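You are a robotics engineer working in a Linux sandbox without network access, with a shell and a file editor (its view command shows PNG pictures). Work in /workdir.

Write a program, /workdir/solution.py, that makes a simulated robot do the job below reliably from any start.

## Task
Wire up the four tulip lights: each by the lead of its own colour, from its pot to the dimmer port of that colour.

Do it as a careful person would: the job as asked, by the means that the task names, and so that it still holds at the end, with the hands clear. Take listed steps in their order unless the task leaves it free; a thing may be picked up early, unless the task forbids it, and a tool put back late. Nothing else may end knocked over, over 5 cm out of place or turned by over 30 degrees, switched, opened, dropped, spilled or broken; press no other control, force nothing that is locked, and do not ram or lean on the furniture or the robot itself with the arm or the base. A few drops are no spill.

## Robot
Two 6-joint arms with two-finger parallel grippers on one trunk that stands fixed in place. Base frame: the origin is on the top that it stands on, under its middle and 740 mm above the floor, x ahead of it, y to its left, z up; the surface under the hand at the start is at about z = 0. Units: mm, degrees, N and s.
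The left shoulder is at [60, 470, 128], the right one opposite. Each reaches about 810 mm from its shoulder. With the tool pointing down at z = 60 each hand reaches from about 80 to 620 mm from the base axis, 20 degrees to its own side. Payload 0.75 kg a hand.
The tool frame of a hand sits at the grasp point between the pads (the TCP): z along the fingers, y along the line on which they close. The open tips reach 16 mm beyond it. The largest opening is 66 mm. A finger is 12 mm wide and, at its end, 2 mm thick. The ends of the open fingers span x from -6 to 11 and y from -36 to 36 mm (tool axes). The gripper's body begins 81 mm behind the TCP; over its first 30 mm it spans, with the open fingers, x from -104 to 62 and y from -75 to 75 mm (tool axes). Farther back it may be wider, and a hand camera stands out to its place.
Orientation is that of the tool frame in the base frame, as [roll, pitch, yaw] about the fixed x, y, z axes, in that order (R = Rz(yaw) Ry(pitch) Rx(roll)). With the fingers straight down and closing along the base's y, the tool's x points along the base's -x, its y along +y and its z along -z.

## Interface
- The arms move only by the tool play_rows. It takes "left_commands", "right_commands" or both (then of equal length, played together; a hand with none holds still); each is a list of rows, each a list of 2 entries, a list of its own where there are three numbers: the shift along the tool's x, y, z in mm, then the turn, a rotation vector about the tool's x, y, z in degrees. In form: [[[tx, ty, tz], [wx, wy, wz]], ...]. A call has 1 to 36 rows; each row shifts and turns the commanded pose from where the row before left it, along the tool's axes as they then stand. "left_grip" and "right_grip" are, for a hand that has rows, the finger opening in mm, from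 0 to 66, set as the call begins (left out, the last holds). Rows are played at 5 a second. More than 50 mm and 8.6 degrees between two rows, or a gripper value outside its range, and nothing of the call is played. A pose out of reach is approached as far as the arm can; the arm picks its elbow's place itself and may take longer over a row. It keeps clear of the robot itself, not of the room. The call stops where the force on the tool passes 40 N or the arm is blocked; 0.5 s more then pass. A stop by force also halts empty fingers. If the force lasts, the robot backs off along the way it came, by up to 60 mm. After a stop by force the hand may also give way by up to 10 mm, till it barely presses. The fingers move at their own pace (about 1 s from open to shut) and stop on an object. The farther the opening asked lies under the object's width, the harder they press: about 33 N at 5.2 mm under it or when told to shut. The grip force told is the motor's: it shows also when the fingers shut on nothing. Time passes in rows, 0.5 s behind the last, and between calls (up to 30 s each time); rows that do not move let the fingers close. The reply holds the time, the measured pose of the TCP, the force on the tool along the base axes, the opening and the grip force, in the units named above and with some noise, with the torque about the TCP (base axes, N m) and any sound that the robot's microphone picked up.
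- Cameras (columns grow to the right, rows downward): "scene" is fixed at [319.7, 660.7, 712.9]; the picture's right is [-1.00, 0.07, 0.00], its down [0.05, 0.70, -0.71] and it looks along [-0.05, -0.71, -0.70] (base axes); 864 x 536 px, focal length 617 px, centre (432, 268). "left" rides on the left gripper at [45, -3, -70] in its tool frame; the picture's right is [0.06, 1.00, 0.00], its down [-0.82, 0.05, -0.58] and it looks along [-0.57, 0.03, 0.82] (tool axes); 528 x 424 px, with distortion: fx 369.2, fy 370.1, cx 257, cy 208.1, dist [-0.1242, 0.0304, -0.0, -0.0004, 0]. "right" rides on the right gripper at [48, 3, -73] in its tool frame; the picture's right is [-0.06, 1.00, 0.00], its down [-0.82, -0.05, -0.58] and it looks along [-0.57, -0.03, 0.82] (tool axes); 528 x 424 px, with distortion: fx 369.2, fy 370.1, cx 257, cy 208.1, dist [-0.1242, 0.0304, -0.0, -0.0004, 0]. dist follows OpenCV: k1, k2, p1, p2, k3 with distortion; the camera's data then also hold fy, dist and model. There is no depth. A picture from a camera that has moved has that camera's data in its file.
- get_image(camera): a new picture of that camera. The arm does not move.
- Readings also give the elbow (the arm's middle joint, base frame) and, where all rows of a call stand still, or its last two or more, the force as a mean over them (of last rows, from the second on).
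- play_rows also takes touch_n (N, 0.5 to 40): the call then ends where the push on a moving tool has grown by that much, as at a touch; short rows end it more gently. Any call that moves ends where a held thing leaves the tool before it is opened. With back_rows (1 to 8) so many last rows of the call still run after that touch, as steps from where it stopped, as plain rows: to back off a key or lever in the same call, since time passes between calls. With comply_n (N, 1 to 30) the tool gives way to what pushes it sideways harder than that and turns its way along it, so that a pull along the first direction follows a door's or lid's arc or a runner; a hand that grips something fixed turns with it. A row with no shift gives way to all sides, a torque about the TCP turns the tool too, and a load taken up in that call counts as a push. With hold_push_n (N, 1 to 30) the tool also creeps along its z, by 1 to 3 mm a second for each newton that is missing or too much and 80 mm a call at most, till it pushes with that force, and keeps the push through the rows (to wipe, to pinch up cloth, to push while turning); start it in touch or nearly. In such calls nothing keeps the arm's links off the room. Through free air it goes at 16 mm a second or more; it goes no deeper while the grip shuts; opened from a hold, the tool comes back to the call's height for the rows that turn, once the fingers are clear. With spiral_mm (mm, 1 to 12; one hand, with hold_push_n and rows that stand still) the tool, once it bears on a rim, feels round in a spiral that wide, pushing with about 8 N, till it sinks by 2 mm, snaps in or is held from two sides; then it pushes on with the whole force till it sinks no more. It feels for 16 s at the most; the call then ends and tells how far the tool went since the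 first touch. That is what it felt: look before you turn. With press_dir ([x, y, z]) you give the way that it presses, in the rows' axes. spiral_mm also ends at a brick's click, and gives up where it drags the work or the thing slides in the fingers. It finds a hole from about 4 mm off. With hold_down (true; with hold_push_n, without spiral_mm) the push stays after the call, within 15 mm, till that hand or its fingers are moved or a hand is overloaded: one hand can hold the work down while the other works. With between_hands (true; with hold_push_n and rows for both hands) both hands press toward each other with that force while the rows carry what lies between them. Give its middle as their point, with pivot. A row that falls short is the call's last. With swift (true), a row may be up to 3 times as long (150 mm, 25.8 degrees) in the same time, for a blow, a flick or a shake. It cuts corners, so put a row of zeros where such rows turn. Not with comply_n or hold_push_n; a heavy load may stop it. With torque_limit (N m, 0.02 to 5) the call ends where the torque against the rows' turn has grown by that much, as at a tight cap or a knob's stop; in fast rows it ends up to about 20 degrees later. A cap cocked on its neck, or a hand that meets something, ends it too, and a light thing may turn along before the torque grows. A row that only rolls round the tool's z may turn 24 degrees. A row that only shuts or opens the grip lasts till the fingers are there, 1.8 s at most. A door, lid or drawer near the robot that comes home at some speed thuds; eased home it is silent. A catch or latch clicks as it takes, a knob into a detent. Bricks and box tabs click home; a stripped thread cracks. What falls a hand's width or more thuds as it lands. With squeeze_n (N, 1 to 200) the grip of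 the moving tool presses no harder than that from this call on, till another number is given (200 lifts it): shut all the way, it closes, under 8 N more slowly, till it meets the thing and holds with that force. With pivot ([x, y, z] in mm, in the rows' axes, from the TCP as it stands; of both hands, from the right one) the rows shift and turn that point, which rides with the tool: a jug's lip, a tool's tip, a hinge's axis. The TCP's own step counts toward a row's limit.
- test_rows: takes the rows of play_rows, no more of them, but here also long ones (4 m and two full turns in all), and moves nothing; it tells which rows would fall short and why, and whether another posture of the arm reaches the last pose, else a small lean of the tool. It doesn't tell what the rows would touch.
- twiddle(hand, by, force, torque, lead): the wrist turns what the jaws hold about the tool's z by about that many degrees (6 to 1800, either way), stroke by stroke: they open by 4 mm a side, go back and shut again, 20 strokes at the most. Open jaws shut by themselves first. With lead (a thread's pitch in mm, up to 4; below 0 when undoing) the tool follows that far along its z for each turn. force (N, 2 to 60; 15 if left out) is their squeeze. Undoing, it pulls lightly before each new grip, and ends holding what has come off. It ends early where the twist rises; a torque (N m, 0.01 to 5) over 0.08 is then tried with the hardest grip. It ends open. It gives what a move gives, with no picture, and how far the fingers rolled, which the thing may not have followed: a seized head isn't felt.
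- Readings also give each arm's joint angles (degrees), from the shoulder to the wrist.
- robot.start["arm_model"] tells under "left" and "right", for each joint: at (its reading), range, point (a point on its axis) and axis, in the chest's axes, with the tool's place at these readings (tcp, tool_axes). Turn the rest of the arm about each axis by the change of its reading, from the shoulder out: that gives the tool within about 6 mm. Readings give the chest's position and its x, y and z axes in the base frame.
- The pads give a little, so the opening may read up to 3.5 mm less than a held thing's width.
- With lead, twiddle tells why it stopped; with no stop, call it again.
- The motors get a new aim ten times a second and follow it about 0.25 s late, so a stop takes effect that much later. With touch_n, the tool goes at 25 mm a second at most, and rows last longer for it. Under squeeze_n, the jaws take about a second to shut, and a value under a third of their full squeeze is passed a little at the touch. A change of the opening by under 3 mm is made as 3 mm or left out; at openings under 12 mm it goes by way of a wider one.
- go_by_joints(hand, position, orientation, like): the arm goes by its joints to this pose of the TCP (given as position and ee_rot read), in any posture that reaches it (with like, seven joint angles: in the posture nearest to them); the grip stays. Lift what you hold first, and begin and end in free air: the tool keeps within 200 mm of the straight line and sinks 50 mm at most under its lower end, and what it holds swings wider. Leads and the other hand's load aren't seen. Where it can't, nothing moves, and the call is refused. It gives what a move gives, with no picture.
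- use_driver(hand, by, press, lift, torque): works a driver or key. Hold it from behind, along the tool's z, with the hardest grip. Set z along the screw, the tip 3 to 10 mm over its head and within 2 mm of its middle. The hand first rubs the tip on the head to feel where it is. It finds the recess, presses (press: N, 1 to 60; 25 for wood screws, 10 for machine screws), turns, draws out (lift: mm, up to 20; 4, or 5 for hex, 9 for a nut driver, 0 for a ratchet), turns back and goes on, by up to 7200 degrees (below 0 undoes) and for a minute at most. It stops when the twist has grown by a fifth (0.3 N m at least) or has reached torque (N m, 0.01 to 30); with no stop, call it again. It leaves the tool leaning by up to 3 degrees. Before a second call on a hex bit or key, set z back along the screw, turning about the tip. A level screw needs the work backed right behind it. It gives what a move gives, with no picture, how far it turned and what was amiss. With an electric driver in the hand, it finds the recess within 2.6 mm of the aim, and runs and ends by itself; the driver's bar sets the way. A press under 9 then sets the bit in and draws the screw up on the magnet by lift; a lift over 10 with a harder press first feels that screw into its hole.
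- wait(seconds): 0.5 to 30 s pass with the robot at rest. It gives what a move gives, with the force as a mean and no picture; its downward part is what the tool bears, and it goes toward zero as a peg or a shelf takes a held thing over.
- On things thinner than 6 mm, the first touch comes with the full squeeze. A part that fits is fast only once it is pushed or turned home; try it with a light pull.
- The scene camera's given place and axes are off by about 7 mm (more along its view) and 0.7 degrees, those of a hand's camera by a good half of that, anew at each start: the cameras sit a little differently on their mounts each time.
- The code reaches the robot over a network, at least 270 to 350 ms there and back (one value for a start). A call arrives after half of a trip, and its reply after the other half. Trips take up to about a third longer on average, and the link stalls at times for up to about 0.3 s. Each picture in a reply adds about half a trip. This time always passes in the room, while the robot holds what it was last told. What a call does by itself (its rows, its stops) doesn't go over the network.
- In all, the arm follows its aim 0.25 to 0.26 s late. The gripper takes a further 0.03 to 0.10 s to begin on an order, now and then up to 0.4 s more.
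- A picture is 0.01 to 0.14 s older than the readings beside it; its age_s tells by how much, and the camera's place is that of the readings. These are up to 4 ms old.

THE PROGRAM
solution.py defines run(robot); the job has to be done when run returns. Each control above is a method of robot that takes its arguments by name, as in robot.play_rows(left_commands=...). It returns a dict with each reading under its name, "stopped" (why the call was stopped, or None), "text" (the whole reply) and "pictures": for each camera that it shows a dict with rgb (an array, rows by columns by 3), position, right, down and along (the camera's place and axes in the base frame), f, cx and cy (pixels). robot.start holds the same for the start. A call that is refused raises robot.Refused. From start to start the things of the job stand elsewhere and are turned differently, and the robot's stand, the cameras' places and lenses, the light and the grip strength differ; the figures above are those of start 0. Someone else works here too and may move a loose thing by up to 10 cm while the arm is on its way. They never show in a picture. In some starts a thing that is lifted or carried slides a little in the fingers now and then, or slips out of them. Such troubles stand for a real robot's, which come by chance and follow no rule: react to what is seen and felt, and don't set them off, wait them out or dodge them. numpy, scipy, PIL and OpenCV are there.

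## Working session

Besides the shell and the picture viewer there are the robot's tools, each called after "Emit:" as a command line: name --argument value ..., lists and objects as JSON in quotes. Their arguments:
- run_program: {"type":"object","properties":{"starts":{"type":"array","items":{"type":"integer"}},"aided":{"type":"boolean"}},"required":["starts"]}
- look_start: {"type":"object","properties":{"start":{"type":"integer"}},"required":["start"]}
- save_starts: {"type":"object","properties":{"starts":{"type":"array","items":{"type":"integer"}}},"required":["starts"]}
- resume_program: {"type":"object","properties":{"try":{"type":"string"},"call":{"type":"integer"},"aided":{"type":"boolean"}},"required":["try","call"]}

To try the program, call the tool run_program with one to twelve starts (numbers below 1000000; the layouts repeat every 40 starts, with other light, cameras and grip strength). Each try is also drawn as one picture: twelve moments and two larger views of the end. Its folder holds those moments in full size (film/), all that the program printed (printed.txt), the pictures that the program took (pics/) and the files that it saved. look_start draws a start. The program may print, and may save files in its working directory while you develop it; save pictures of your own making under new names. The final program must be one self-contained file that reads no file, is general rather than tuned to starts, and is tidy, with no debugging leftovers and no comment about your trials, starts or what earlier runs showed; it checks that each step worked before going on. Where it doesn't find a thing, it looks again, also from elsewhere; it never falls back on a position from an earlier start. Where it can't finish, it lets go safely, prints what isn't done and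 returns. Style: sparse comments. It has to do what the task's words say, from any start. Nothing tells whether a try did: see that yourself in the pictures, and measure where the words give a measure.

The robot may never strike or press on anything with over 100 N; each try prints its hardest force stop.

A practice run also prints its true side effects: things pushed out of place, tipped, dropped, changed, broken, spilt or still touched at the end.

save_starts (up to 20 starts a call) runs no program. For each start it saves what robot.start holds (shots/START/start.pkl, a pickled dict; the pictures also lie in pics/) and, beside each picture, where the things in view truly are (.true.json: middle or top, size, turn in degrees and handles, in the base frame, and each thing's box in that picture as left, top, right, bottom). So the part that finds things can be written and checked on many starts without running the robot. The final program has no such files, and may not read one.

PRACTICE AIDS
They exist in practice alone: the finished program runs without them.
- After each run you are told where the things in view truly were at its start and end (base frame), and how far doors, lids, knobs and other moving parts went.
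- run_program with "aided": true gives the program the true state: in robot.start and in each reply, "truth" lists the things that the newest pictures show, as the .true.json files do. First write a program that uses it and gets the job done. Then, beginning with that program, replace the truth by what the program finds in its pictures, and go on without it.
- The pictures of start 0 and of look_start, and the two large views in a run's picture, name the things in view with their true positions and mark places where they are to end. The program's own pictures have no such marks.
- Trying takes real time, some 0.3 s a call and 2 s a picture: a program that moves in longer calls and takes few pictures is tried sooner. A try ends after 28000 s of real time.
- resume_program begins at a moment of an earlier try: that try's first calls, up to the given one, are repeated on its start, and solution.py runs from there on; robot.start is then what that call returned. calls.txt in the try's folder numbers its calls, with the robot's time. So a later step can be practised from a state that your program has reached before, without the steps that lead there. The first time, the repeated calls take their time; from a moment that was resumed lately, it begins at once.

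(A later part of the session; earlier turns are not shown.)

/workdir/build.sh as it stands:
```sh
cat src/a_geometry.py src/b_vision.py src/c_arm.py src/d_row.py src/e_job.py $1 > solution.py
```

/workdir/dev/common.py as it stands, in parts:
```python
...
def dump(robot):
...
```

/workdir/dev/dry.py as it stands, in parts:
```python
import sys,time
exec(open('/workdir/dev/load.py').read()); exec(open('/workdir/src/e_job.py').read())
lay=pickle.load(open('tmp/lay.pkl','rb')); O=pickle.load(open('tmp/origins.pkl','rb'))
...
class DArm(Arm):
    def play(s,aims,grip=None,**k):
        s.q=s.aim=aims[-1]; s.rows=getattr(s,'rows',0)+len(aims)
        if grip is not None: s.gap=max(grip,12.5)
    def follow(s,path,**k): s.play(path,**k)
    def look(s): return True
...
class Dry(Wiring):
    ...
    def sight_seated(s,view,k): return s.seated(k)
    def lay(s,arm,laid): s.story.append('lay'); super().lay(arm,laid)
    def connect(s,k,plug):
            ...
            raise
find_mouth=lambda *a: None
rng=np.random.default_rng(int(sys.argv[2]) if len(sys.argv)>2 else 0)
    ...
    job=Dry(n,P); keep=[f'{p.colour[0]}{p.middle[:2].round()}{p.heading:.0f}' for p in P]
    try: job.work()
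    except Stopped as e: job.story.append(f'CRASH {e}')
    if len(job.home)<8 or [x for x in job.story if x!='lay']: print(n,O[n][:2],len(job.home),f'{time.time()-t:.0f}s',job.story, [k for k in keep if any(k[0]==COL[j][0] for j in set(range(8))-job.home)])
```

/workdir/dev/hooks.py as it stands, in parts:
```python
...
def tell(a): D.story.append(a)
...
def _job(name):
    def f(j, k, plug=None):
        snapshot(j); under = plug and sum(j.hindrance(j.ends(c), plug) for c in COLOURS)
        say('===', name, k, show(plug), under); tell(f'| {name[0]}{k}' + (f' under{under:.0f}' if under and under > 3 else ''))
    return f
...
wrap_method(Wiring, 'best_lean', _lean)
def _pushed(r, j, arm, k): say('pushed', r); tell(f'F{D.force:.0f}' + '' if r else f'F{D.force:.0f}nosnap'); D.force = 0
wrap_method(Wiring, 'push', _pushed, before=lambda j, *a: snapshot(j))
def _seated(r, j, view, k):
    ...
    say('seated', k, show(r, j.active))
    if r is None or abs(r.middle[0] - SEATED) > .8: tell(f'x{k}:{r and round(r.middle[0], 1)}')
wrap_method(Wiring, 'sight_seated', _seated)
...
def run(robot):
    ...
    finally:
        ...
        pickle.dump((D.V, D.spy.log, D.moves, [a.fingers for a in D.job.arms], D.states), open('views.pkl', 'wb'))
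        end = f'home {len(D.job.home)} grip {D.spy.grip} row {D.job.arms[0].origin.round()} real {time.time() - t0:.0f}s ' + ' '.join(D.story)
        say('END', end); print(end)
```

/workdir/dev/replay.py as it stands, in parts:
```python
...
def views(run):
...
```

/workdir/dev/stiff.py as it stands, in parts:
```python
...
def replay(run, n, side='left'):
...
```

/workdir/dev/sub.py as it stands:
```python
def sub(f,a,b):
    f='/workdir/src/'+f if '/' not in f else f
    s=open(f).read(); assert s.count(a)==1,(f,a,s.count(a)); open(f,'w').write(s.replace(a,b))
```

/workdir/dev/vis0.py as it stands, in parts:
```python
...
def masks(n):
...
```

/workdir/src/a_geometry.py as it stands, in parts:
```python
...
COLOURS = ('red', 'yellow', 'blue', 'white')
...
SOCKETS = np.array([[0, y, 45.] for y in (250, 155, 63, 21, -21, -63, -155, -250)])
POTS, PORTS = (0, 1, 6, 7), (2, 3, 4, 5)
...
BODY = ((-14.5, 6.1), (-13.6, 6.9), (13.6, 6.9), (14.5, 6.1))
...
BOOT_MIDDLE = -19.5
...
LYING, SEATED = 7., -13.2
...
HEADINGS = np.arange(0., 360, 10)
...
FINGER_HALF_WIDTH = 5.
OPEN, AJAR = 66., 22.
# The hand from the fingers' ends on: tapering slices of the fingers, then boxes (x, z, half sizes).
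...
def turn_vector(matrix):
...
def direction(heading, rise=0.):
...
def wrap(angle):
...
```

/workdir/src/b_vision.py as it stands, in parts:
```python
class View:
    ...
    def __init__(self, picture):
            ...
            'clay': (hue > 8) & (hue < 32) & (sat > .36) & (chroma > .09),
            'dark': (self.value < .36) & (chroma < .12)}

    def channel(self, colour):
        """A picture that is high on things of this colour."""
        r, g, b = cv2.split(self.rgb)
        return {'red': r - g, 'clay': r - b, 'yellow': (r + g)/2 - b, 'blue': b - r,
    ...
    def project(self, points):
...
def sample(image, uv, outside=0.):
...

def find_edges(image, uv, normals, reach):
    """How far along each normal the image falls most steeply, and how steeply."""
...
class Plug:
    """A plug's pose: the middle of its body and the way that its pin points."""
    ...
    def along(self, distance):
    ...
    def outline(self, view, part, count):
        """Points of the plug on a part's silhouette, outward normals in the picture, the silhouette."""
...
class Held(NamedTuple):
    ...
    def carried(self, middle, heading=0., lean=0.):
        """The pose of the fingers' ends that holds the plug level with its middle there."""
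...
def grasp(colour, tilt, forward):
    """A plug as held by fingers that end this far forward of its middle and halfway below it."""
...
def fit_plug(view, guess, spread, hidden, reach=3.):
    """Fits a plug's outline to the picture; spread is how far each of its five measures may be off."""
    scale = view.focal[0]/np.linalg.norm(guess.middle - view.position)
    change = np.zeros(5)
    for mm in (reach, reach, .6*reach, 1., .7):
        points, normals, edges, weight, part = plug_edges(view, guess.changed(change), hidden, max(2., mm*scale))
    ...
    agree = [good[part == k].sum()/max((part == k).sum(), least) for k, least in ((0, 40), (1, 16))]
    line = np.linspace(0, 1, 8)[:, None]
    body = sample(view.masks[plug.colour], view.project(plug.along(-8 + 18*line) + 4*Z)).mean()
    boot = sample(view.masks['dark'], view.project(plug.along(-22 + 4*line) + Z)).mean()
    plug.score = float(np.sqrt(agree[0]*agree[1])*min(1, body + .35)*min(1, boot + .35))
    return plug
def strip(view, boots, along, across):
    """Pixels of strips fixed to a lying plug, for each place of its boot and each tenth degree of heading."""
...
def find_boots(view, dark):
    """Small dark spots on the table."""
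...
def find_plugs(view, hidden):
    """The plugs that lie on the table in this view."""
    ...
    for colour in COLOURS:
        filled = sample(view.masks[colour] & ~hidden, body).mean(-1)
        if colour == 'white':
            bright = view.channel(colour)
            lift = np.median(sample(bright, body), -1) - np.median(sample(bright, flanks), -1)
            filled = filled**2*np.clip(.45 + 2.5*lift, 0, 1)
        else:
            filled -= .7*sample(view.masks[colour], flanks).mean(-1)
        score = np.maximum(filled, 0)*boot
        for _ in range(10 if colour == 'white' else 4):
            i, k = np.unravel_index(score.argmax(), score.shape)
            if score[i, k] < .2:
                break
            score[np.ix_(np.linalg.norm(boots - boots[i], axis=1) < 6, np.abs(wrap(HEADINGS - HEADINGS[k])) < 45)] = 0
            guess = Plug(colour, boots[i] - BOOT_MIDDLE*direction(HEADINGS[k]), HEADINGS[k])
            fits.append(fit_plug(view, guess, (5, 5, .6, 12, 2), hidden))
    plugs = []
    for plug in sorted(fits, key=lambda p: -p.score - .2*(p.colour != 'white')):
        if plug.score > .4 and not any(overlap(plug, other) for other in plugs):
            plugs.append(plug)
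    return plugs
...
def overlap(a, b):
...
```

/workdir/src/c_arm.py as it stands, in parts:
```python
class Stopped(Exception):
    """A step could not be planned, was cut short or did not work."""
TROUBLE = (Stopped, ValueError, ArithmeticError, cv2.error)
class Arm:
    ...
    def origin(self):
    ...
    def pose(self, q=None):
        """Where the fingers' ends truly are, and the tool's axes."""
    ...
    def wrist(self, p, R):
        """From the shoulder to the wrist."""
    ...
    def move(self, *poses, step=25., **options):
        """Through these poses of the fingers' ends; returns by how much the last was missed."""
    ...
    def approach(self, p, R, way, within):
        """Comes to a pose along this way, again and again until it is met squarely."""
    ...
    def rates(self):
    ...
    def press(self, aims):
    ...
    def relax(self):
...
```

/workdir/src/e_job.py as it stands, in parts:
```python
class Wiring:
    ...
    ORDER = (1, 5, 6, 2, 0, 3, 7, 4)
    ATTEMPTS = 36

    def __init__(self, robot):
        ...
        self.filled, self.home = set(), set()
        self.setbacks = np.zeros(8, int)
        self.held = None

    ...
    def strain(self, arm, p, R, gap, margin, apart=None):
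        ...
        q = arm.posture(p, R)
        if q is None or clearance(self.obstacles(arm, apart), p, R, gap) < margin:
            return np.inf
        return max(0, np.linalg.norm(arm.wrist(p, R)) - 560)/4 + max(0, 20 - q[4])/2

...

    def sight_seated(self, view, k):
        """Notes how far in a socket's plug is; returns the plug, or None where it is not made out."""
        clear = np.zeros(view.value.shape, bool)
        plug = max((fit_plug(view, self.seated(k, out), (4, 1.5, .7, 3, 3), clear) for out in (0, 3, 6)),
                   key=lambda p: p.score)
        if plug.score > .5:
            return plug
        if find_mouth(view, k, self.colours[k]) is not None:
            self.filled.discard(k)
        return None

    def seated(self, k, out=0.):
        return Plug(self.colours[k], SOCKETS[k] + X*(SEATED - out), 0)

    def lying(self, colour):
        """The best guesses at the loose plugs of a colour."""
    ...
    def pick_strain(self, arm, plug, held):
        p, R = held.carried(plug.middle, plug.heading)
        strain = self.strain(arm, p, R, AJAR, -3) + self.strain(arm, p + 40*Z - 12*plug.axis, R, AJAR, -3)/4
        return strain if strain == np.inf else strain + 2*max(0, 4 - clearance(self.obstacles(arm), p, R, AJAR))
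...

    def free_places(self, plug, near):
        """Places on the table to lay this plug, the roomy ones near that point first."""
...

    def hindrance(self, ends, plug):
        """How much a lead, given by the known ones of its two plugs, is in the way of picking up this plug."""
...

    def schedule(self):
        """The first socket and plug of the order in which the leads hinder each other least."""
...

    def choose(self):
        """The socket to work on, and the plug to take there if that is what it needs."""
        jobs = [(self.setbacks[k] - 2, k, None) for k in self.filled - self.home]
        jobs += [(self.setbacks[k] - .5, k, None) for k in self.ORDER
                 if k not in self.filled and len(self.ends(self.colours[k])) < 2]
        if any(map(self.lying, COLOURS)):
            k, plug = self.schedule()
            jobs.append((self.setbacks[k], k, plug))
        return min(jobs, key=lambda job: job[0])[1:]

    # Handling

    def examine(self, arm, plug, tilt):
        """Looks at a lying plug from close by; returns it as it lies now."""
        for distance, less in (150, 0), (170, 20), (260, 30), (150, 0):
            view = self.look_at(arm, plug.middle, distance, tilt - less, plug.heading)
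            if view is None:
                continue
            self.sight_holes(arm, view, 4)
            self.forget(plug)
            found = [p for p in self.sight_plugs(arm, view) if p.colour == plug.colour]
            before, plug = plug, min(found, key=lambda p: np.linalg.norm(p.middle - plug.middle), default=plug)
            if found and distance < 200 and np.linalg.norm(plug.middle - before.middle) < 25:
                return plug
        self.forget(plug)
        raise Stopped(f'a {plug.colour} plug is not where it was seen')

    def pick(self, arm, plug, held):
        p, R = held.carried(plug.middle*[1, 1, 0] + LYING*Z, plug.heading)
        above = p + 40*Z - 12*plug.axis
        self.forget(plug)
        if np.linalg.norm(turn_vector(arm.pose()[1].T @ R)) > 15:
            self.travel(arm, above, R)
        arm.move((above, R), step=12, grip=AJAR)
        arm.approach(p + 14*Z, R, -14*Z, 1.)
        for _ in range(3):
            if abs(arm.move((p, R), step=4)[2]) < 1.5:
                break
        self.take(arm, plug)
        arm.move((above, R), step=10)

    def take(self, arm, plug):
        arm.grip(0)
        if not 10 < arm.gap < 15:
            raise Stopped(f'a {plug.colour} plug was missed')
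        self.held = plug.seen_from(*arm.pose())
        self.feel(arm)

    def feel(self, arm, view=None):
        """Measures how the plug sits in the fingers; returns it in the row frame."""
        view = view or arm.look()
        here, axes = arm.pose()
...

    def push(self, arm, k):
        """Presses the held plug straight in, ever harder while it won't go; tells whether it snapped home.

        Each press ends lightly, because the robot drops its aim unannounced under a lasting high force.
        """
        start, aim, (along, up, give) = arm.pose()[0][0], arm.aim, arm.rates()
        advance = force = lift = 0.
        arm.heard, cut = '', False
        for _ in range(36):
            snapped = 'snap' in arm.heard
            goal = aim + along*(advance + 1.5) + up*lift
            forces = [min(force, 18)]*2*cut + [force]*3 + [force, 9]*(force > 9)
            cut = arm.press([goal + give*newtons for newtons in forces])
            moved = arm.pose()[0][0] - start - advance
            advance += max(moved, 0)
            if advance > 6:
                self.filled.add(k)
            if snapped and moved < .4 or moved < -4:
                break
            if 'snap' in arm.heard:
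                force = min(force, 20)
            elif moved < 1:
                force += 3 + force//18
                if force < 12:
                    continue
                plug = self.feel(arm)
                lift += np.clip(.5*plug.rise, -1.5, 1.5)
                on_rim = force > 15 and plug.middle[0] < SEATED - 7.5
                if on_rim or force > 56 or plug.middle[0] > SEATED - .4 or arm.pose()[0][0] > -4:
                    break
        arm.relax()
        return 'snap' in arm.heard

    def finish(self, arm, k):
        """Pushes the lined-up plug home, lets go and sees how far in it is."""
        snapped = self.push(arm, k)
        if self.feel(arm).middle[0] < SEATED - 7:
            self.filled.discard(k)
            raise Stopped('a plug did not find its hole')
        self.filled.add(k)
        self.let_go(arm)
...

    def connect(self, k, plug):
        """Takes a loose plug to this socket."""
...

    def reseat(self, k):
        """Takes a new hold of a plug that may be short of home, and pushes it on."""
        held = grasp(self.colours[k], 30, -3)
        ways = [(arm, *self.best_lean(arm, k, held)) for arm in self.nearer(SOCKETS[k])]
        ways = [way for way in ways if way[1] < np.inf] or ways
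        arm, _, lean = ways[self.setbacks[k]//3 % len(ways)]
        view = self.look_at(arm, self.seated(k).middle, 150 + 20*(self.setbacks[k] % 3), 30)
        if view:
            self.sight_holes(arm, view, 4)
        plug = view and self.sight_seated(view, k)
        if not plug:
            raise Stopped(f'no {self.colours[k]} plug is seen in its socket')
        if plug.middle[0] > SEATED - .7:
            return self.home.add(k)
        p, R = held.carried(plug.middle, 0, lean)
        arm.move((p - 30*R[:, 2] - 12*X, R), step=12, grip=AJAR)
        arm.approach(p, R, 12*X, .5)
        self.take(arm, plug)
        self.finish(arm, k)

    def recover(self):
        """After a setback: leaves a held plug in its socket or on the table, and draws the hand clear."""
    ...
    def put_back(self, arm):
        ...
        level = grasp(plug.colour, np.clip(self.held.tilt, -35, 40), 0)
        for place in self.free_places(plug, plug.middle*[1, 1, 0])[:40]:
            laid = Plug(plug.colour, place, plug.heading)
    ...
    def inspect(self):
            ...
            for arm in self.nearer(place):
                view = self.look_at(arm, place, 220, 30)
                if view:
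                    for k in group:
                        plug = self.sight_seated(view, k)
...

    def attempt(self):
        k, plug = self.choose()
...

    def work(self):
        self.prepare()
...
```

```bash
cd /workdir && cat > tmp/a.py <<'EOF'
exec(open('/workdir/dev/sub.py').read())
B='src/b_vision.py'
sub(B,'''            'dark': (self.value < .36) & (chroma < .12)}
''','''            'dark': (self.value < .36) & (chroma < .12)}
        # For each colour, the other leads, which may lie across its plugs.
        self.foreign = {colour: ndimage.binary_dilation(
            np.any([self.masks[c] for c in COLOURS if c not in (colour, 'white')], 0), iterations=2) for colour in COLOURS}
''')
sub(B,'''    change = np.zeros(5)
    for mm in''','''    change, foreign = np.zeros(5), view.foreign[guess.colour]
    hidden = hidden | foreign
    for mm in''')
sub(B,'''    line = np.linspace(0, 1, 8)[:, None]
    body = sample(view.masks[plug.colour], view.project(plug.along(-8 + 18*line) + 4*Z)).mean()
    boot = sample(view.masks['dark'], view.project(plug.along(-22 + 4*line) + Z)).mean()
''','''    line = np.linspace(0, 1, 8)[:, None]
    body = share(view.masks[plug.colour], foreign, view.project(plug.along(-8 + 18*line) + 4*Z))
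    boot = share(view.masks['dark'], foreign, view.project(plug.along(-22 + 4*line) + Z))
''')
sub(B,'''def find_edges(''','''def share(mask, covered, uv):
    """How much of each run of pixels is in the mask, with the covered ones counting for little."""
    return sample(mask & ~covered, uv).mean(-1)/(1 - .8*sample(covered, uv).mean(-1))


def find_edges(''')
sub(B,'''        filled = sample(view.masks[colour] & ~hidden, body).mean(-1)
''','''        filled = share(view.masks[colour] & ~hidden, view.foreign[colour], body)
''')
EOF
cp src/b_vision.py tmp/b_old.py; python3 tmp/a.py;  python3 dev/t_det.py 017_start1 021_start0 021_start3 021_start25 021_start27; python3 tile.py 4 .75 runs/021_start3/v0{63,64,93,98}* 
```

```text
hit 66 miss 12 ['start3:63w', 'start3:64y', 'start3:93w', 'start3:94w', 'start3:95w', 'start3:96w', 'start3:103w', 'start3:104w', 'start3:105w', 'start3:111w', 'start3:112w', 'start27:62w']
false []
```

View /workdir/tmp/t.png

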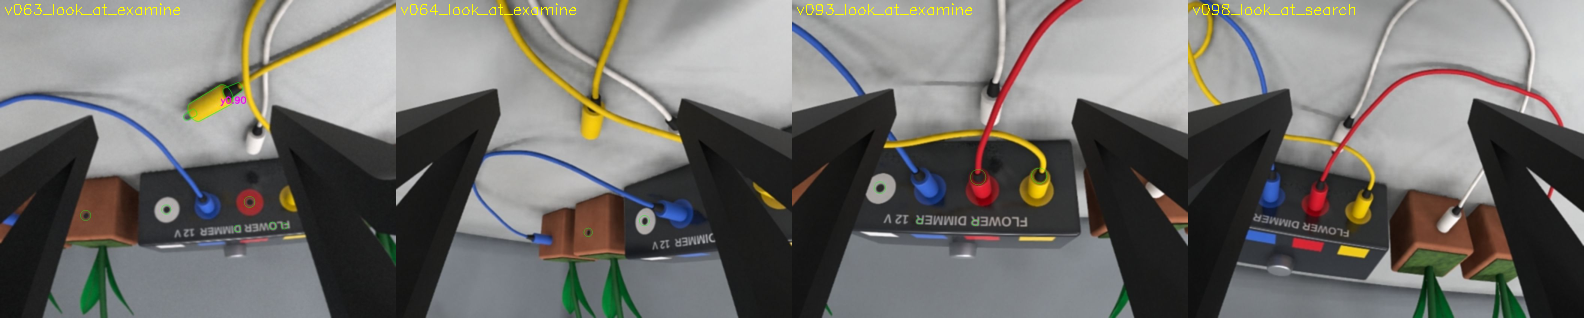

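```bash
cd /workdir && cat > tmp/a.py <<'EOF'
exec(open('/workdir/dev/replay.py').read())
for run,idx in (('021_start3',(63,93,94,95,96)),('021_start27',(62,))):
  for i,d,get in views(run):
    if i not in idx: continue
    v=get()
    t=[Plug('white',np.array(t['centre'])-d['origin'],t['yaw']+90) for t in d['truth'] if t['name']=='white plug' and t['centre'][2]<20][0]
    t.middle[2]=7
    boots=find_boots(v,v.masks['dark']&~v.fingers)
    dd=np.linalg.norm((boots-t.along(-19.5))[:,:2],axis=1); b=boots[dd.argmin()]
    print(run,i,t.middle,t.heading,'boot',dd.min().round(1),b, len(boots))
    bs=(b+np.array([[0, 0, 0], [2, 0, 0], [-2, 0, 0], [0, 2, 0], [0, -2, 0]]))
    body=strip(v,bs,(-11,11),(-5,-2,2,5)); fl=strip(v,bs,(-9,9),(-11,11)); dark=v.masks['dark']&~v.fingers
    boot = (sample(dark, strip(v, bs, (-24, -17), (-2, 0, 2))).mean(-1)- sample(dark, strip(v, bs, (-26, -18), (-9, 9))).mean(-1))
    f=share(v.masks['white']&~v.fingers,v.foreign['white'],body); br=v.channel('white'); lift=np.median(sample(br,body),-1)-np.median(sample(br,fl),-1)
    k=int(round(t.heading/10))%36
    sc=f**2*np.clip(.45+2.5*lift,0,1)*boot
    print('  filled',f[:,k],'lift',lift[:,k],'boot',boot[:,k],'best',sc.max().round(2),np.unravel_index(sc.argmax(),sc.shape),k)
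    for j in range(3):
        p=fit_plug(v,Plug('white',bs[j]-BOOT_MIDDLE*direction(k*10),k*10),(5,5,.6,12,2),v.fingers); print('  fit',p.middle,round(p.heading),round(p.score,2))
EOF
python3 tmp/a.py
```

```text
021_start3 63 [-67.42  31.14   7.  ] -7.0 boot 14.2 [-72.68  31.73   7.  ] 3
  filled [1.   1.   0.98 1.   1.  ] lift [0.19 0.22 0.15 0.29 0.  ] boot [1.   1.   0.82 0.7  0.91] best 1.0 (np.int64(0), np.int64(1)) 35
  fit [-57.16  30.12   6.92] -7 0.82
  fit [-57.    30.13   6.86] -7 0.82
  fit [-57.3   30.11   6.97] -7 0.81
021_start3 93 [-58.79  32.74   7.  ] -8.0 boot 5.1 [-74.09  32.38   7.  ] 12
  filled [0.85 0.83 0.82 0.82 0.93] lift [-0.03 -0.07 -0.03  0.07 -0.09] boot [1.   1.   0.84 0.64 0.77] best 0.78 (np.int64(2), np.int64(17)) 35
  fit [-57.04  30.36   6.94] -7 0.86
  fit [-56.95  30.34   6.9 ] -7 0.86
  fit [-57.1   30.36   6.97] -7 0.86
021_start3 94 [-58.79  32.74   7.  ] -8.0 boot 5.4 [-76.27  30.37   7.  ] 12
  filled [0.77 0.78 0.79 0.72 0.71] lift [-0.23 -0.18 -0.27 -0.07 -0.46] boot [0.42 0.55 0.31 0.34 0.41] best 0.43 (np.int64(4), np.int64(31)) 35
  fit [-57.1   30.01   7.  ] -8 0.24
  fit [-57.08  30.01   6.98] -8 0.24
  fit [-57.13  30.01   7.02] -8 0.24
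021_start3 95 [-58.78  32.75   7.  ] -8.0 boot 42.8 [-36.    27.55   7.  ] 12
  filled [0.84 0.8  0.85 0.93 0.83] lift [-0.02 -0.01 -0.03  0.   -0.07] boot [0.26 0.28 0.17 0.24 0.23] best 0.3 (np.int64(2), np.int64(15)) 35
  fit [-20.6   23.31   6.98] -7 0.08
  fit [-13.06  23.58   7.01] -7 0.11
  fit [-20.85  23.06   6.99] -9 0.09
021_start3 96 [-58.78  32.75   7.  ] -8.0 boot 5.2 [-74.07  32.12   7.  ] 9
  filled [0.87 0.84 0.83 0.82 0.94] lift [-0.02 -0.01 -0.03  0.02 -0.08] boot [1.   1.   0.83 0.72 0.76] best 0.79 (np.int64(4), np.int64(34)) 35
  fit [-56.88  30.25   6.92] -7 0.76
  fit [-56.83  30.25   6.89] -7 0.73
  fit [-56.97  30.26   6.96] -7 0.75
021_start27 62 [-108.6     0.23    7.  ] -39.0 boot 8.8 [-132.46   11.18    7.  ] 3
  filled [1.   1.   0.99 1.   1.  ] lift [-0.03  0.2  -0.03  0.21 -0.1 ] boot [0.74 0.8  0.69 0.52 0.63] best 0.9 (np.int64(1), np.int64(34)) 32
  fit [-118.48    0.33    7.04] -38 0.91
  fit [-118.41    0.33    7.  ] -38 0.91
  fit [-118.55    0.33    7.07] -38 0.91
```

```bash
cd /workdir && cat > tmp/a.py <<'EOF'
exec(open('/workdir/dev/sub.py').read())
B='src/b_vision.py'
sub(B,'''        for _ in range(10 if colour == 'white' else 4):
''','''        for _ in range(24 if colour == 'white' else 8):
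''')
sub(B,'''np.abs(wrap(HEADINGS - HEADINGS[k])) < 45)] = 0''','''np.abs(wrap(HEADINGS - HEADINGS[k])) < 25)] = 0''')
sub(B,'''            fits.append(fit_plug(view, guess, (5, 5, .6, 12, 2), hidden))
''','''            fits.append(fit_plug(view, guess, (5, 5, .6, 12, 2), hidden))
            if .15 < fits[-1].score < .7:
                guess = Plug(colour, fits[-1].middle*[1, 1, 0] + LYING*Z, fits[-1].heading)
                fits.append(fit_plug(view, guess, (5, 5, .6, 12, 2), hidden))
''')
EOF
python3 tmp/a.py; time python3 dev/t_det.py 017_start1 021_start0 021_start3 021_start25 021_start27
```

```text
hit 69 miss 9 ['start3:64y', 'start3:94w', 'start3:95w', 'start3:103w', 'start3:104w', 'start3:105w', 'start3:111w', 'start3:112w', 'start27:62w']
false []
real	0m50.335s
user	0m50.358s
sys	0m0.297s
```

```bash
cd /workdir && cat > tmp/a.py <<'EOF'
exec(open('/workdir/dev/replay.py').read())
_f=fit_plug
def fit_plug(v,g,*a):
    p=_f(v,g,*a); print(g.colour,g.middle,round(g.heading),'->',p.middle,round(p.heading),round(p.score,2)) if p.score>.3 else 0; return p
for run,idx in (('021_start27',(62,)),):
  for i,d,get in views(run):
    if i not in idx: continue
    v=get(); print([(p.colour,p.middle,p.score) for p in find_plugs(v,v.fingers)], d['origin'])
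EOF
python3 tmp/a.py; grep 'v62\]' runs/021_start27/log.txt
```

```text
white [-112.13    4.51    7.  ] -20 -> [-115.97    5.01    6.87] -20 0.42
white [-115.97    5.01    7.  ] -20 -> [-116.87    3.13    6.89] -27 0.41
[('white', array([-115.97,    5.01,    6.87]), 0.41718694239722737)] [ 339.6  -119.23    1.17]
[243 v62]   holes 3:[0.1 0.2] 5:[0.1 0.3]
[243 v62]   plugs 
```

```bash
cd /workdir && cat > tmp/a.py <<'EOF'
exec(open('/workdir/dev/sub.py').read())
B='src/b_vision.py'
sub(B,'''            bright = view.channel(colour)
            lift = np.median(sample(bright, body), -1) - np.median(sample(bright, flanks), -1)
            filled = filled**2*np.clip(.45 + 2.5*lift, 0, 1)
''','''            slope = cv2.GaussianBlur(np.hypot(*np.gradient(view.channel(colour))), (0, 0), 1.5)
            sides = [np.median(sample(slope, strip(view, boots, (-11, 11), [y])), -1) for y in (-7, 7)]
            filled = filled**2*(.3 + .7*np.tanh(40*np.sqrt(sides[0]*sides[1])))
''')
sub(B,'''        for _ in range(24 if colour == 'white' else 8):
''','''        for _ in range(20 if colour == 'white' else 8):
''')
sub(B,'''HEADINGS[k])) < 25)] = 0''','''HEADINGS[k])) < 15)] = 0''')
sub(B,'''            fits.append(fit_plug(view, guess, (5, 5, .6, 12, 2), hidden))
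            if .15 < fits[-1].score < .7:
                guess = Plug(colour, fits[-1].middle*[1, 1, 0] + LYING*Z, fits[-1].heading)
                fits.append(fit_plug(view, guess, (5, 5, .6, 12, 2), hidden))
''','''            if not any(fit.score > .8 and overlap(fit, guess) for fit in fits):
                fits.append(fit_plug(view, guess, (5, 5, .6, 12, 2), hidden))
''')
EOF
python3 tmp/a.py; time python3 dev/t_det.py 013_start1 017_start1 021_start0 021_start3 021_start25 021_start27 2>&1 | tail -3;  time python3 dev/t_det.py 017_start1 021_start0 021_start3 021_start25 021_start27
```

```text
                   ~~~~~^^^^^
  File "<string>", line 5, in views
ValueError: not enough values to unpack (expected 5, got 4)
hit 70 miss 8 ['start3:64y', 'start3:94w', 'start3:95w', 'start3:103w', 'start3:104w', 'start3:105w', 'start3:111w', 'start3:112w']
false []
real	0m0.561s
user	0m0.662s
sys	0m0.091s

real	0m28.124s
user	0m28.074s
sys	0m0.359s
```

```bash
cd /workdir && sed -i "/if 'bearings' in d/d" dev/t_det.py && cat > tmp/a.py <<'EOF'
exec(open('/workdir/dev/sub.py').read())
E='src/e_job.py'
s=open(E).read()
def cut(a,b,new):
    global s
    i=s.index(a); j=s.index(b,i); s=s[:i]+new+s[j:]
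cut('    def free_places(','    def hindrance(','''    def free_places(self, plug, near, coming=()):
        """Places on the table to lay this plug, those near that point and clear of the other leads first."""
        others = [other for colour in COLOURS for other in self.lying(colour) if not overlap(other, plug)]
        mates = [end for end in self.ends(plug.colour) if not overlap(end, plug) or end.middle[2] > 30][:1]
        leads = [coming, *map(self.ends, COLOURS)]
        places = [np.array([x, y, LYING]) for x in range(-210, -60, 20) for y in range(-300, 301, 20)]

        def cost(place):
            laid = Plug(plug.colour, place, 0)
            room = min([np.linalg.norm(place - other.along(at)) for other in others for at in (-20, 0, 20)] + [50])
            under = sum(self.hindrance(ends, laid) for ends in leads)
            over = sum(self.hindrance([laid, *mates], other) for other in others)
            return np.linalg.norm(place - near) + 8*(50 - room) + 8*(under + over)

        return sorted((place for place in places if self.slack(plug.colour, place)), key=cost)

    def detour(self, plug, k, arms, coming=()):
        """An arm, a grasp and a place to lay a plug, from where it has a clear route to its socket."""
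        grasps = [grasp(plug.colour, tilt, forward) for tilt in (25, 10, 35, -5, -20, -35) for forward in (0, -8)]
        picks = [(self.pick_strain(arm, plug, held), arm, held) for arm in arms for held in grasps]
        picks = sorted((pick for pick in picks if pick[0] < np.inf), key=lambda pick: pick[0]//2)[:6]
        near = plug.middle + (SOCKETS[k] - 90*X - plug.middle)*(.15 if coming else .5)
        for place in self.free_places(plug, near, coming)[:80]:
            for heading in (0, np.copysign(25, plug.heading)):
                laid = Plug(plug.colour, place, heading)
                pick = next((pick for pick in picks if self.pick_strain(pick[1], laid, pick[2]) < 6), None)
                if pick and self.route(laid, k, self.arms)[0] < 9:
                    return pick[1], pick[2], laid
        raise Stopped(f'a {plug.colour} plug is out of reach')

    def way(self, plug, k, arms, coming):
        """Arm and grasp for this plug, and the place to lay it first if it can't go straight in."""
        _, arm, held = self.route(plug, k, arms)
        return (arm, held, None) if arm and not coming else self.detour(plug, k, arms, coming)

''')
cut('    def schedule(','    # Handling','''    def assign(self):
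        """The loose plugs by their sockets. The left one of two goes left, so that the cord gets no twist."""
        jobs = {}
        for colour in COLOURS:
            plugs = self.lying(colour)
            sockets = [k for k in range(8) if self.colours[k] == colour and k not in self.filled]
            left = np.cross(Z, sum(plug.axis for plug in plugs) + X/2)
            if len(plugs) == 1:
                sockets.sort(key=lambda k: abs(SOCKETS[k, 1] - plugs[0].middle[1]))
            jobs.update(zip(sockets, sorted(plugs, key=lambda plug: -plug.middle @ left)))
        return jobs

    def lead(self, colour, jobs, done):
        """The plugs of a lead as they will be when these of the jobs are done."""
        sockets = [k for k in self.filled | set(jobs) if self.colours[k] == colour]
        return [jobs[k] if k in jobs and k not in done else self.seated(k) for k in sockets]

    def schedule(self, jobs):
        """The first job of the order in which the leads hinder each other least."""
        @cache
        def hindrance(k, colour, done):
            return self.hindrance(self.lead(colour, jobs, done), jobs[k])

        def options(done):
            for k in set(jobs) - done:
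                cost = sum(hindrance(k, c, frozenset(j for j in done if self.colours[j] == c)) for c in COLOURS)
                cost += 4*(k in PORTS and self.partner(k) not in done | self.filled)
                yield cost - self.ORDER.index(k)*len(done)/20 + rest(done | {k}), k

        @cache
        def rest(done):
            return min(options(done), default=(0,))[0]

        return min(options(frozenset()), key=lambda option: option[0] + 12*self.setbacks[option[1]])[1]

    def buried(self, k, jobs):
        """A job whose plug would come to lie under the lead that job k moves, and that lead as it would be."""
        before, after = (self.lead(self.colours[k], jobs, done) for done in ((), {k}))
        for j, plug in jobs.items():
            if self.shifts[j] < 2 and self.hindrance(after, plug) > self.hindrance(before, plug) + 8:
                return j, after
        return None

''')
cut('    def connect(','    def reseat(','''    def connect(self, k, plug, coming=()):
        """Takes a loose plug to this socket, or for now only out of the way of a coming lead."""
        arm, held, _ = self.way(plug, k, self.arms, coming)
        plug = self.examine(arm, plug, held.tilt)
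        suits = self.route(plug, k, [arm])[0] < self.route(plug, k, self.arms)[0] + 5
        chosen, held, laid = self.way(plug, k, [arm] if suits and not coming else self.arms, coming)
        if chosen is not arm:
            arm, plug = chosen, self.examine(chosen, plug, held.tilt)
        self.pick(arm, plug, held)
        if laid:
            return self.lay(arm, laid)
        self.line_up(arm, k)
        self.finish(arm, k)

''')
cut('    def attempt(','    def work(','''    def choose(self):
        """The socket that is to be worked on next, the step that it needs and what that takes."""
        jobs = self.assign()
        steps = [(self.setbacks[k] - 2, k, self.reseat) for k in self.filled - self.home]
        steps += [(self.setbacks[k] - 2.5, k, self.search) for k in set(range(8)) - self.filled - set(jobs)]
        if jobs:
            k = self.schedule(jobs)
            steps.append((self.setbacks[k], k, self.connect, jobs[k]))
        _, k, step, *plug = min(steps, key=lambda step: step[0])
        buried = plug and self.buried(k, jobs)
        if buried:
            k, coming = buried
            self.shifts[k] += 1
            return k, step, jobs[k], coming
        return k, step, *plug

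    def attempt(self):
        k, step, *details = self.choose()
        try:
            step(k, *details)
        except TROUBLE:
            self.setbacks[k] += 1
            for plug in details[:1]:
                self.forget(plug)
            self.recover()

''')
s=s.replace("        self.setbacks = np.zeros(8, int)\n","        self.setbacks, self.shifts = np.zeros((2, 8), int)\n")
s=s.replace('''        if q is None or clearance(self.obstacles(arm, apart), p, R, gap) < margin:
            return np.inf
        return max(0, np.linalg.norm(arm.wrist(p, R)) - 560)/4 + max(0, 20 - q[4])/2''','''        reach = np.linalg.norm(arm.wrist(p, R))
        if q is None or reach > 587 or clearance(self.obstacles(arm, apart), p, R, gap) < margin:
            return np.inf
        return max(0, reach - 555)/4 + max(0, 20 - q[4])/2''')
open(E,'w').write(s)
D='dev/dry.py'
d=open(D).read()
i=d.index('    def connect('); j=d.index('find_mouth=')
d=d[:i]+'''    def connect(s,k,plug,coming=()):
        under=sum(s.hindrance(s.ends(c), plug) for c in COLOURS)
        if under>8: s.story.append(f'under{k}:{under:.0f}')
        if coming: s.story.append(f'shift{k}{plug.middle[:2].round()}')
        m=[p for p in s.lying(plug.colour) if p is not plug]
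        if m and k in PORTS and not coming: s.story.append(f'P{k}')
        try: super().connect(k,plug,coming)
        except Stopped as e:
            if str(e)!='lost': s.story.append(f'{k}:{e}')
            raise
'''+d[j:]
d=d.replace("s.story.append('lay'); super","s.story.append(f'lay{laid.middle[:2]}'); super").replace("if x!='lay']","if x[0]!='P']").replace("    try: job.work()\n","    TROUBLE=(Stopped,)\n    try: job.work(); job.use(None)\n")
open(D,'w').write(d)
EOF
python3 tmp/a.py; python3 - <<'EOF'
import pickle,numpy as np
pickle.dump({0:np.array([450,30,0.]),1:np.array([400,30,0.]),3:np.array([450,30,0.]),25:np.array([400,-20,0.]),27:np.array([350,-120,0.])},open('/workdir/tmp/true_origins.pkl','wb'))
EOF
(python3 dev/t_det.py 017_start1 021_start0 021_start3 021_start25 021_start27 &  python3 dev/dry.py plain; wait)
```

```text
hit 203 miss 8 ['start3:64y', 'start3:94w', 'start3:95w', 'start3:103w', 'start3:104w', 'start3:105w', 'start3:111w', 'start3:112w']
false []
0 [450.  30.] 8 9s ['shift1[-24. 157.]', 'lay[-70. 140.]', 'shift2[-91. -58.]', 'lay[-90. -20.]', 'shift0[-28. 274.]', 'lay[-70. 280.]'] []
2 [405. -46.] 8 5s ['shift4[-144. -151.]', 'lay[-110. -120.]', 'P5'] []
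3 [450.  30.] 8 9s ['shift2[-124.  -12.]', 'lay[-90. -40.]', 'P4', 'shift7[ -68. -166.]', 'lay[ -70. -180.]', 'under2:17'] []
4 [398.  32.] 8 5s ['shift2[-24.  44.]', 'lay[-70.  40.]', 'P4'] []
5 [405. -32.] 8 5s ['shift1[-96.  94.]', 'lay[-90. 100.]', 'P2', 'P5'] []
6 [470. -60.] 8 5s ['shift6[-145.  -59.]', 'lay[-170.  -60.]'] []
7 [432. -23.] 8 5s ['shift2[-128.   -6.]', 'lay[-170.  -60.]', 'P3'] []
8 [403. -37.] 8 11s ['shift2[-81. -52.]', 'lay[-90. -20.]', 'shift6[ -49. -117.]', 'lay[ -70. -120.]', 'shift0[-38. 260.]', 'lay[-70. 280.]', 'shift7[ -35. -258.]', 'lay[ -70. -280.]'] []
10 [465. -41.] 8 9s ['shift2[-106.  -64.]', 'lay[-110.  -80.]', 'under3:25', 'shift3[-149.  172.]', 'lay[-130.  140.]', 'shift1[-45. 142.]', 'lay[-70. 180.]'] []
11 [463. -30.] 8 4s ['P5', 'P2', 'shift7[ -41. -260.]', 'lay[ -70. -280.]'] []
14 [344. -79.] 8 7s ['shift4[-133.  -80.]', 'lay[-110.  -80.]', 'shift6[ -25. -111.]', 'lay[ -70. -140.]'] []
15 [485.  -3.] 8 5s ['shift5[-158.   38.]', 'lay[-170.   40.]'] []
16 [403. -26.] 8 9s ['P2', 'P5', 'shift1[-31. 185.]', 'lay[-70. 140.]', 'shift7[ -59. -246.]', 'lay[ -90. -240.]', 'shift6[ -27. -109.]', 'lay[ -70. -120.]'] []
20 [391.  22.] 8 6s ['shift2[-92.   0.]', 'lay[-130.    0.]', 'P4', 'shift2[-130.    0.]', 'lay[-110.    0.]'] []
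21 [363.  26.] 8 6s ['shift4[-161. -144.]', 'lay[-150. -120.]', 'P5', 'shift0[-47. 238.]', 'lay[-70. 280.]'] []
22 [463. -59.] 8 4s ['shift6[ -69. -152.]', 'lay[ -90. -160.]', 'P4'] []
23 [400.   0.] 8 4s ['P5', 'shift4[-131. -171.]', 'lay[-150. -180.]'] []
25 [400. -20.] 8 7s ['shift6[ -37. -152.]', 'lay[ -70. -200.]', 'shift4[-165. -158.]', 'lay[-150. -120.]'] []
26 [374.  11.] 8 7s ['shift3[-105.  169.]', 'lay[-90. 120.]', 'P4', 'shift7[ -39. -278.]', 'lay[ -70. -280.]'] []
27 [ 350. -120.] 8 4s ['shift6[ -56. -143.]', 'lay[ -90. -140.]', 'P2'] []
28 [ 431. -106.] 8 5s ['shift5[-167.   52.]', 'lay[-110.    0.]'] []
30 [454. -98.] 8 4s ['shift7[ -35. -265.]', 'lay[ -70. -280.]'] []
31 [450.  10.] 8 8s ['shift3[-100.  189.]', 'lay[-90. 200.]', 'shift6[-95. -30.]', 'lay[-130.  -80.]', 'P4'] []
32 [411. -33.] 8 4s ['shift1[-47. 137.]', 'lay[-70. 140.]'] []
33 [471. -62.] 8 7s ['shift2[-45.  28.]', 'lay[-70.  40.]', 'shift7[ -66. -259.]', 'lay[ -90. -260.]'] []
35 [447.  47.] 8 5s ['P5', 'shift1[-24. 189.]', 'lay[-70. 140.]', 'P4'] []
36 [404. -29.] 8 4s ['shift3[-132.  167.]', 'lay[-170.  200.]', 'P2', 'P4'] []
37 [407. -59.] 8 4s ['P5', 'shift4[-155. -119.]', 'lay[-130.  -80.]'] []
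38 [394.  47.] 8 7s ['shift0[-180.  135.]', 'lay[-170.  160.]', 'shift7[ -35. -268.]', 'lay[ -70. -280.]'] []
39 [391. -83.] 8 5s ['P2', 'P5', 'shift1[-38. 192.]', 'lay[-70. 180.]', 'under4:9', 'P4'] []
```

```bash
cd /workdir && cat > tmp/a.py <<'EOF'
exec(open('/workdir/dev/sub.py').read())
E='src/e_job.py'
sub(E,'''            if self.shifts[j] < 2 and self.hindrance''','''            if j != k and self.shifts[j] < 2 and self.hindrance''')
EOF
python3 tmp/a.py; (python3 dev/dry.py plain 0 $(seq 0 19) > tmp/d1.txt & python3 dev/dry.py plain 0 $(seq 20 39) > tmp/d2.txt; wait); cat tmp/d1.txt tmp/d2.txt
```

```text
0 [450.  30.] 8 5s ['shift2[-91. -58.]', 'lay[-90. -20.]'] []
2 [405. -46.] 8 4s ['shift4[-144. -151.]', 'lay[-110. -120.]', 'P5'] []
3 [450.  30.] 8 8s ['shift2[-124.  -12.]', 'lay[-90. -40.]', 'P4', 'shift7[ -68. -166.]', 'lay[ -70. -180.]', 'under2:17'] []
5 [405. -32.] 8 4s ['shift1[-96.  94.]', 'lay[-90. 100.]', 'P2', 'P5'] []
6 [470. -60.] 8 5s ['shift6[-145.  -59.]', 'lay[-170.  -60.]'] []
7 [432. -23.] 8 5s ['shift2[-128.   -6.]', 'lay[-170.  -60.]', 'P3'] []
8 [403. -37.] 8 4s ['shift2[-81. -52.]', 'lay[-90. -20.]'] []
10 [465. -41.] 8 7s ['shift2[-106.  -64.]', 'lay[-110.  -80.]', 'under3:25', 'shift3[-149.  172.]', 'lay[-130.  140.]'] []
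14 [344. -79.] 8 5s ['shift4[-133.  -80.]', 'lay[-110.  -80.]'] []
15 [485.  -3.] 8 5s ['shift5[-158.   38.]', 'lay[-170.   40.]'] []
20 [391.  22.] 8 7s ['shift2[-92.   0.]', 'lay[-130.    0.]', 'P4', 'shift2[-130.    0.]', 'lay[-110.    0.]'] []
21 [363.  26.] 8 4s ['shift4[-161. -144.]', 'lay[-150. -120.]', 'P5'] []
23 [400.   0.] 8 4s ['P5', 'shift4[-131. -171.]', 'lay[-150. -180.]'] []
26 [374.  11.] 8 5s ['shift3[-105.  169.]', 'lay[-90. 120.]', 'P4'] []
27 [ 350. -120.] 8 5s ['under4:46', 'shift5[-122.   -2.]', 'lay[-110.    0.]'] []
28 [ 431. -106.] 8 6s ['shift5[-167.   52.]', 'lay[-110.    0.]'] []
31 [450.  10.] 8 8s ['shift3[-100.  189.]', 'lay[-90. 200.]', 'shift6[-95. -30.]', 'lay[-130.  -80.]', 'P4'] []
36 [404. -29.] 8 5s ['shift3[-132.  167.]', 'lay[-170.  200.]', 'P2', 'P4'] []
37 [407. -59.] 8 5s ['P5', 'shift4[-155. -119.]', 'lay[-130.  -80.]'] []
38 [394.  47.] 8 5s ['shift0[-180.  135.]', 'lay[-170.  160.]'] []
39 [391. -83.] 8 2s ['P2', 'P5', 'under4:9', 'P4'] []
```

```bash
cd /workdir && cat > dev/t_tangle.py <<'EOF'
exec(open('/workdir/dev/replay.py').read())
for run in sys.argv[1:]:
    out=[]
    for i,d,get in views(run):
        if not ('take' in d['tag'] or 'line_up' in d['tag']) or not d['found']: continue
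        v=get(); p=Plug(**d['found'][0])
        body=np.zeros(v.value.shape,np.uint8); cv2.fillConvexPoly(body,np.int32(p.outline(v,BODY,4)[2]),1)
        body=cv2.erode(body,np.ones((7,7)))>0
        f=v.foreign[p.colour][body].mean(); w=cv2.morphologyEx(v.masks['white'].astype(np.uint8),cv2.MORPH_OPEN,np.ones((5,5)))[body].mean() if p.colour!='white' else 0
        if f>.002 or w>.002 or d['gap']>12.7: out.append(f"{i}{p.colour[0]} {f:.3f} {w:.3f} {d['gap']}")
    print(run,out)
EOF
python3 dev/t_tangle.py 017_start1 021_start0 021_start3 021_start25 021_start27
```

```text
017_start1 []
021_start0 []
021_start3 ['51b 0.000 0.000 12.8', '52b 0.000 0.000 12.8', '83r 0.000 0.000 12.8']
021_start25 ['40r 0.000 0.013 13.2', '41r 0.000 0.020 12.5', '42r 0.000 0.022 12.7']
021_start27 ['64w 0.010 0.000 13.0', '65w 0.000 0.000 13.0', '66w 0.004 0.000 13.2', '82w 0.031 0.000 12.7']
```

```bash
cd /workdir && cat > tmp/a.py <<'EOF'
exec(open('/workdir/dev/sub.py').read())
E='src/e_job.py'
s=open(E).read()
def cut(a,b,new):
    global s
    i=s.index(a); j=s.index(b,i); s=s[:i]+new+s[j:]
def rep(a,b):
    global s
    assert s.count(a)==1,a; s=s.replace(a,b)
rep("self.hindrance(before, plug) + 8:","self.hindrance(before, plug) + 20:")
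cut('    def examine(','    def take(','''    def examine(self, arm, plug, tilt):
        """Looks at a lying plug from close by, from the sides too if need be; returns it as it lies now."""
        reach, known = 35 if len(self.lying(plug.colour)) > 1 else 300, False
        for distance, less, swing in (150, 12, 0), (250, 25, 0), (170, 10, 35), (170, 10, -35), (150, 0, 0):
            view = self.look_at(arm, plug.middle, distance, tilt - less, plug.heading + swing*(not known))
            if view is None:
                continue
            self.sight_holes(arm, view, 4)
            self.forget(plug)
            away, found = min(((np.linalg.norm(p.middle - plug.middle), p) for p in self.sight_plugs(arm, view)
                               if p.colour == plug.colour), key=lambda pair: pair[0], default=(np.inf, None))
            if away < reach:
                plug, known = found, True
                if distance < 200 and away < 25:
                    break
        if not known:
            self.seen = [p for p in self.seen if p.colour != plug.colour]
            raise Stopped(f'a {plug.colour} plug is not where it was seen')
        self.seen.insert(0, plug)
        return plug

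    def pick(self, arm, plug, held):
        """Comes down with the fingers shut, so that no other cord gets between them, and opens just over the plug."""
        p, R = held.carried(plug.middle*[1, 1, 0] + LYING*Z, plug.heading)
        above = p + 52*Z - 12*plug.axis
        self.forget(plug)
        if np.linalg.norm(turn_vector(arm.pose()[1].T @ R)) > 25:
            self.travel(arm, above, R)
        arm.grip(SHUT)
        arm.move((above, R), step=12)
        arm.approach(p + 19*Z, R, -14*Z, 1.)
        arm.grip(AJAR)
        for _ in range(3):
            if abs(arm.move((p, R), step=4)[2]) < 1.5:
                break
        self.take(arm, plug)
        arm.move((above, R), step=10)

''')
rep("self.strain(arm, p + 40*Z - 12*plug.axis, R, AJAR, -3)/4","self.strain(arm, p + 52*Z - 12*plug.axis, R, AJAR, -3)/4")
cut('    def push(','    def connect(','''    def push(self, arm, k):
        """Presses the held plug straight in, ever harder while it won't go; tells whether it snapped or bottomed.

        Each press ends lightly, because the robot drops its aim unannounced under a lasting high force.
        """
        start, aim, (along, up, give) = arm.pose()[0][0], arm.aim, arm.rates()
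        advance = force = lift = 0.
        arm.heard, cut, bottomed, depths = '', False, False, []
        for _ in range(40):
            snapped = 'snap' in arm.heard
            goal = aim + along*(advance + 1.5) + up*lift
            forces = [min(force, 18)]*2*cut + [force]*(3 + (force > 0)) + [np.clip(force - 6, 0, 9)]*(force > 0)
            cut = arm.press([goal + give*newtons for newtons in forces])
            moved = arm.pose()[0][0] - start - advance
            advance += max(moved, 0)
            if advance > 6:
                self.filled.add(k)
            if snapped and moved < .4 or moved < -4:
                break
            if 'snap' in arm.heard:
                force = min(force, 18)
                continue
            force += (moved < 1)*(3 + (force > 5))
            if force > 12:
                plug = self.feel(arm)
                depths.append(plug.middle[0] - SEATED)
                lift = np.clip(lift + np.clip(.5*plug.rise, -1.5, 1.5), -4, 4)
                bottomed = force > 24 and len(depths) > 3 and -2 < depths[-1] < depths[-4] + .4
                on_rim = force > 16 and depths[-1] < -7.5
                if bottomed or on_rim or force > 56 or arm.pose()[0][0] > -5:
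                    break
        arm.relax()
        return bottomed or 'snap' in arm.heard

    def finish(self, arm, k):
        """Pushes the lined-up plug home, lets go and sees that it stays."""
        home = self.push(arm, k)
        if self.feel(arm).middle[0] < SEATED - 7:
            self.filled.discard(k)
            raise Stopped('a plug did not find its hole')
        self.filled.add(k)
        self.let_go(arm)
        if home:
            self.home.add(k)
        self.sight_seated(arm.look(), k)
        if k not in self.home:
            raise Stopped(f'a {self.colours[k]} plug is not home')

''')
cut('    def sight_seated(','    def seated(','''    def sight_seated(self, view, k):
        """Notes it if a socket is empty or its plug stands out; returns the plug where it is made out."""
        clear = np.zeros(view.value.shape, bool)
        plug = max((fit_plug(view, self.seated(k, out), (4, 1.5, .7, 3, 3), clear) for out in (0, 3, 6)),
                   key=lambda p: p.score)
        if plug.score > .5:
            if plug.middle[0] < SEATED - 2.6:
                self.home.discard(k)
            return plug
        if find_mouth(view, k, self.colours[k]) is not None:
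            self.filled.discard(k)
            self.home.discard(k)
        return None

''')
rep('''        self.pick(arm, plug, held)
        if laid:
            return self.lay(arm, laid)
''','''        k = next((j for j, other in self.assign().items() if other is plug), k)
        self.pick(arm, plug, held)
        if laid:
            return self.lay(arm, laid)
        if arm.gap > GRIPPED + .35 and self.shifts[k] < 2:
            self.shifts[k] += 1
            raise Stopped('another cord is caught in the fingers')
''')
cut('    def reseat(','    def recover(','''    def reseat(self, k):
        """Takes a new hold of a plug that may be short of home, and pushes it on."""
        held, tries = grasp(self.colours[k], 30, -3), self.setbacks[k]
        ways = [(arm, *self.best_lean(arm, k, held)) for arm in self.nearer(SOCKETS[k])]
        ways = [way for way in ways if way[1] < np.inf] or ways
        arm, _, lean = ways[tries//3 % len(ways)]
        view = self.look_at(arm, self.seated(k).middle, 160, 20, (25, 0, -25)[tries % 3])
        if view:
            self.sight_holes(arm, view, 4)
        plug = view and self.sight_seated(view, k)
        if not plug:
            raise Stopped(f'no {self.colours[k]} plug is seen in its socket')
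        p, R = held.carried(plug.middle, 0, lean)
        self.travel(arm, p - 30*R[:, 2] - 12*X, R, grip=AJAR)
        arm.approach(p, R, 12*X, .5)
        self.take(arm, plug)
        self.finish(arm, k)

''')
rep("self.free_places(plug, plug.middle*[1, 1, 0])[:40]","self.free_places(plug, plug.middle*[1, .7, 0])[:40]")
cut('''                view = self.look_at(arm, place, 220, 30)''','    def choose(','''                view = self.look_at(arm, place, 220, 15)
                if view:
                    self.sight_holes(arm, view, 4)
                    for k in group:
                        self.sight_seated(view, k)
                    break

''')
rep('''                    self.sight_holes(arm, view, 4)
                    for k in group:''','''                    for k in group:''')
rep("    ATTEMPTS = 36\n","    ATTEMPTS = 44\n")
open(E,'w').write(s)
sub('src/a_geometry.py','OPEN, AJAR = 66., 22.','OPEN, AJAR, GRIPPED, SHUT = 66., 22., 12.5, 2.')
sub('dev/hooks.py','''    def f(j, k, plug=None):''','''    def f(j, k, plug=None, coming=()):''')
sub('dev/hooks.py','''tell(f'| {name[0]}{k}' +''','''tell(f'| {"shift" if coming else name[0]}{k}' +''')
sub('dev/hooks.py','''tell(f'F{D.force:.0f}' + '' if r else f'F{D.force:.0f}nosnap')''','''tell(f'F{D.force:.0f}' + ('' if 'snap' in arm.heard else 'bottomed' if r else 'FAILED'))''')
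sub('dev/hooks.py','''abs(r.middle[0] - SEATED) > .8''','''abs(r.middle[0] - SEATED) > 1.5''')
sub('dev/hooks.py','''end = f'home {len(D.job.home)} grip {D.spy.grip} row {D.job.arms[0].origin.round()} real {time.time() - t0:.0f}s ' + ' '.join(D.story)''','''end = f'home {len(D.job.home)} grip {D.spy.grip} ' + ' '.join(D.story)[:900]''')
sub('dev/dry.py','s.gap=max(grip,12.5)','s.gap=grip or 12.5')
EOF
python3 tmp/a.py; (python3 dev/dry.py plain 0 $(seq 0 19) > tmp/d1.txt & python3 dev/dry.py plain 0 $(seq 20 39) > tmp/d2.txt; wait); cat tmp/d1.txt tmp/d2.txt; sh build.sh dev/hooks.py
```

```text
0 [450.  30.] 8 5s ['shift2[-91. -58.]', 'lay[-90. -20.]'] []
2 [405. -46.] 8 5s ['shift4[-144. -151.]', 'lay[-110. -120.]', 'P5'] []
3 [450.  30.] 8 9s ['shift2[-124.  -12.]', 'lay[-90. -40.]', 'P4', 'shift7[ -68. -166.]', 'lay[ -70. -180.]', 'under2:17'] []
6 [470. -60.] 8 2s ['under6:16'] []
7 [432. -23.] 8 2s ['P5', 'under2:9', 'P3'] []
8 [403. -37.] 8 5s ['shift2[-81. -52.]', 'lay[-90. -20.]'] []
10 [465. -41.] 8 2s ['P5', 'under2:16'] []
14 [344. -79.] 8 2s ['P2', 'under4:20'] []
15 [485.  -3.] 8 5s ['shift5[-158.   38.]', 'lay[-170.   40.]'] []
21 [363.  26.] 8 5s ['shift4[-161. -144.]', 'lay[-150. -120.]', 'P5'] []
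27 [ 350. -120.] 8 2s ['under4:46', 'under5:11'] []
28 [ 431. -106.] 8 6s ['shift5[-167.   52.]', 'lay[-110.    0.]'] []
31 [450.  10.] 8 5s ['shift6[-95. -30.]', 'lay[-130.  -80.]', 'P4'] []
36 [404. -29.] 8 5s ['shift3[-132.  167.]', 'lay[-170.  200.]', 'P2', 'P4'] []
37 [407. -59.] 8 4s ['P5', 'shift4[-155. -119.]', 'lay[-130.  -80.]'] []
38 [394.  47.] 8 5s ['shift0[-180.  135.]', 'lay[-170.  160.]'] []
39 [391. -83.] 8 2s ['P2', 'P5', 'under4:9', 'P4'] []
```

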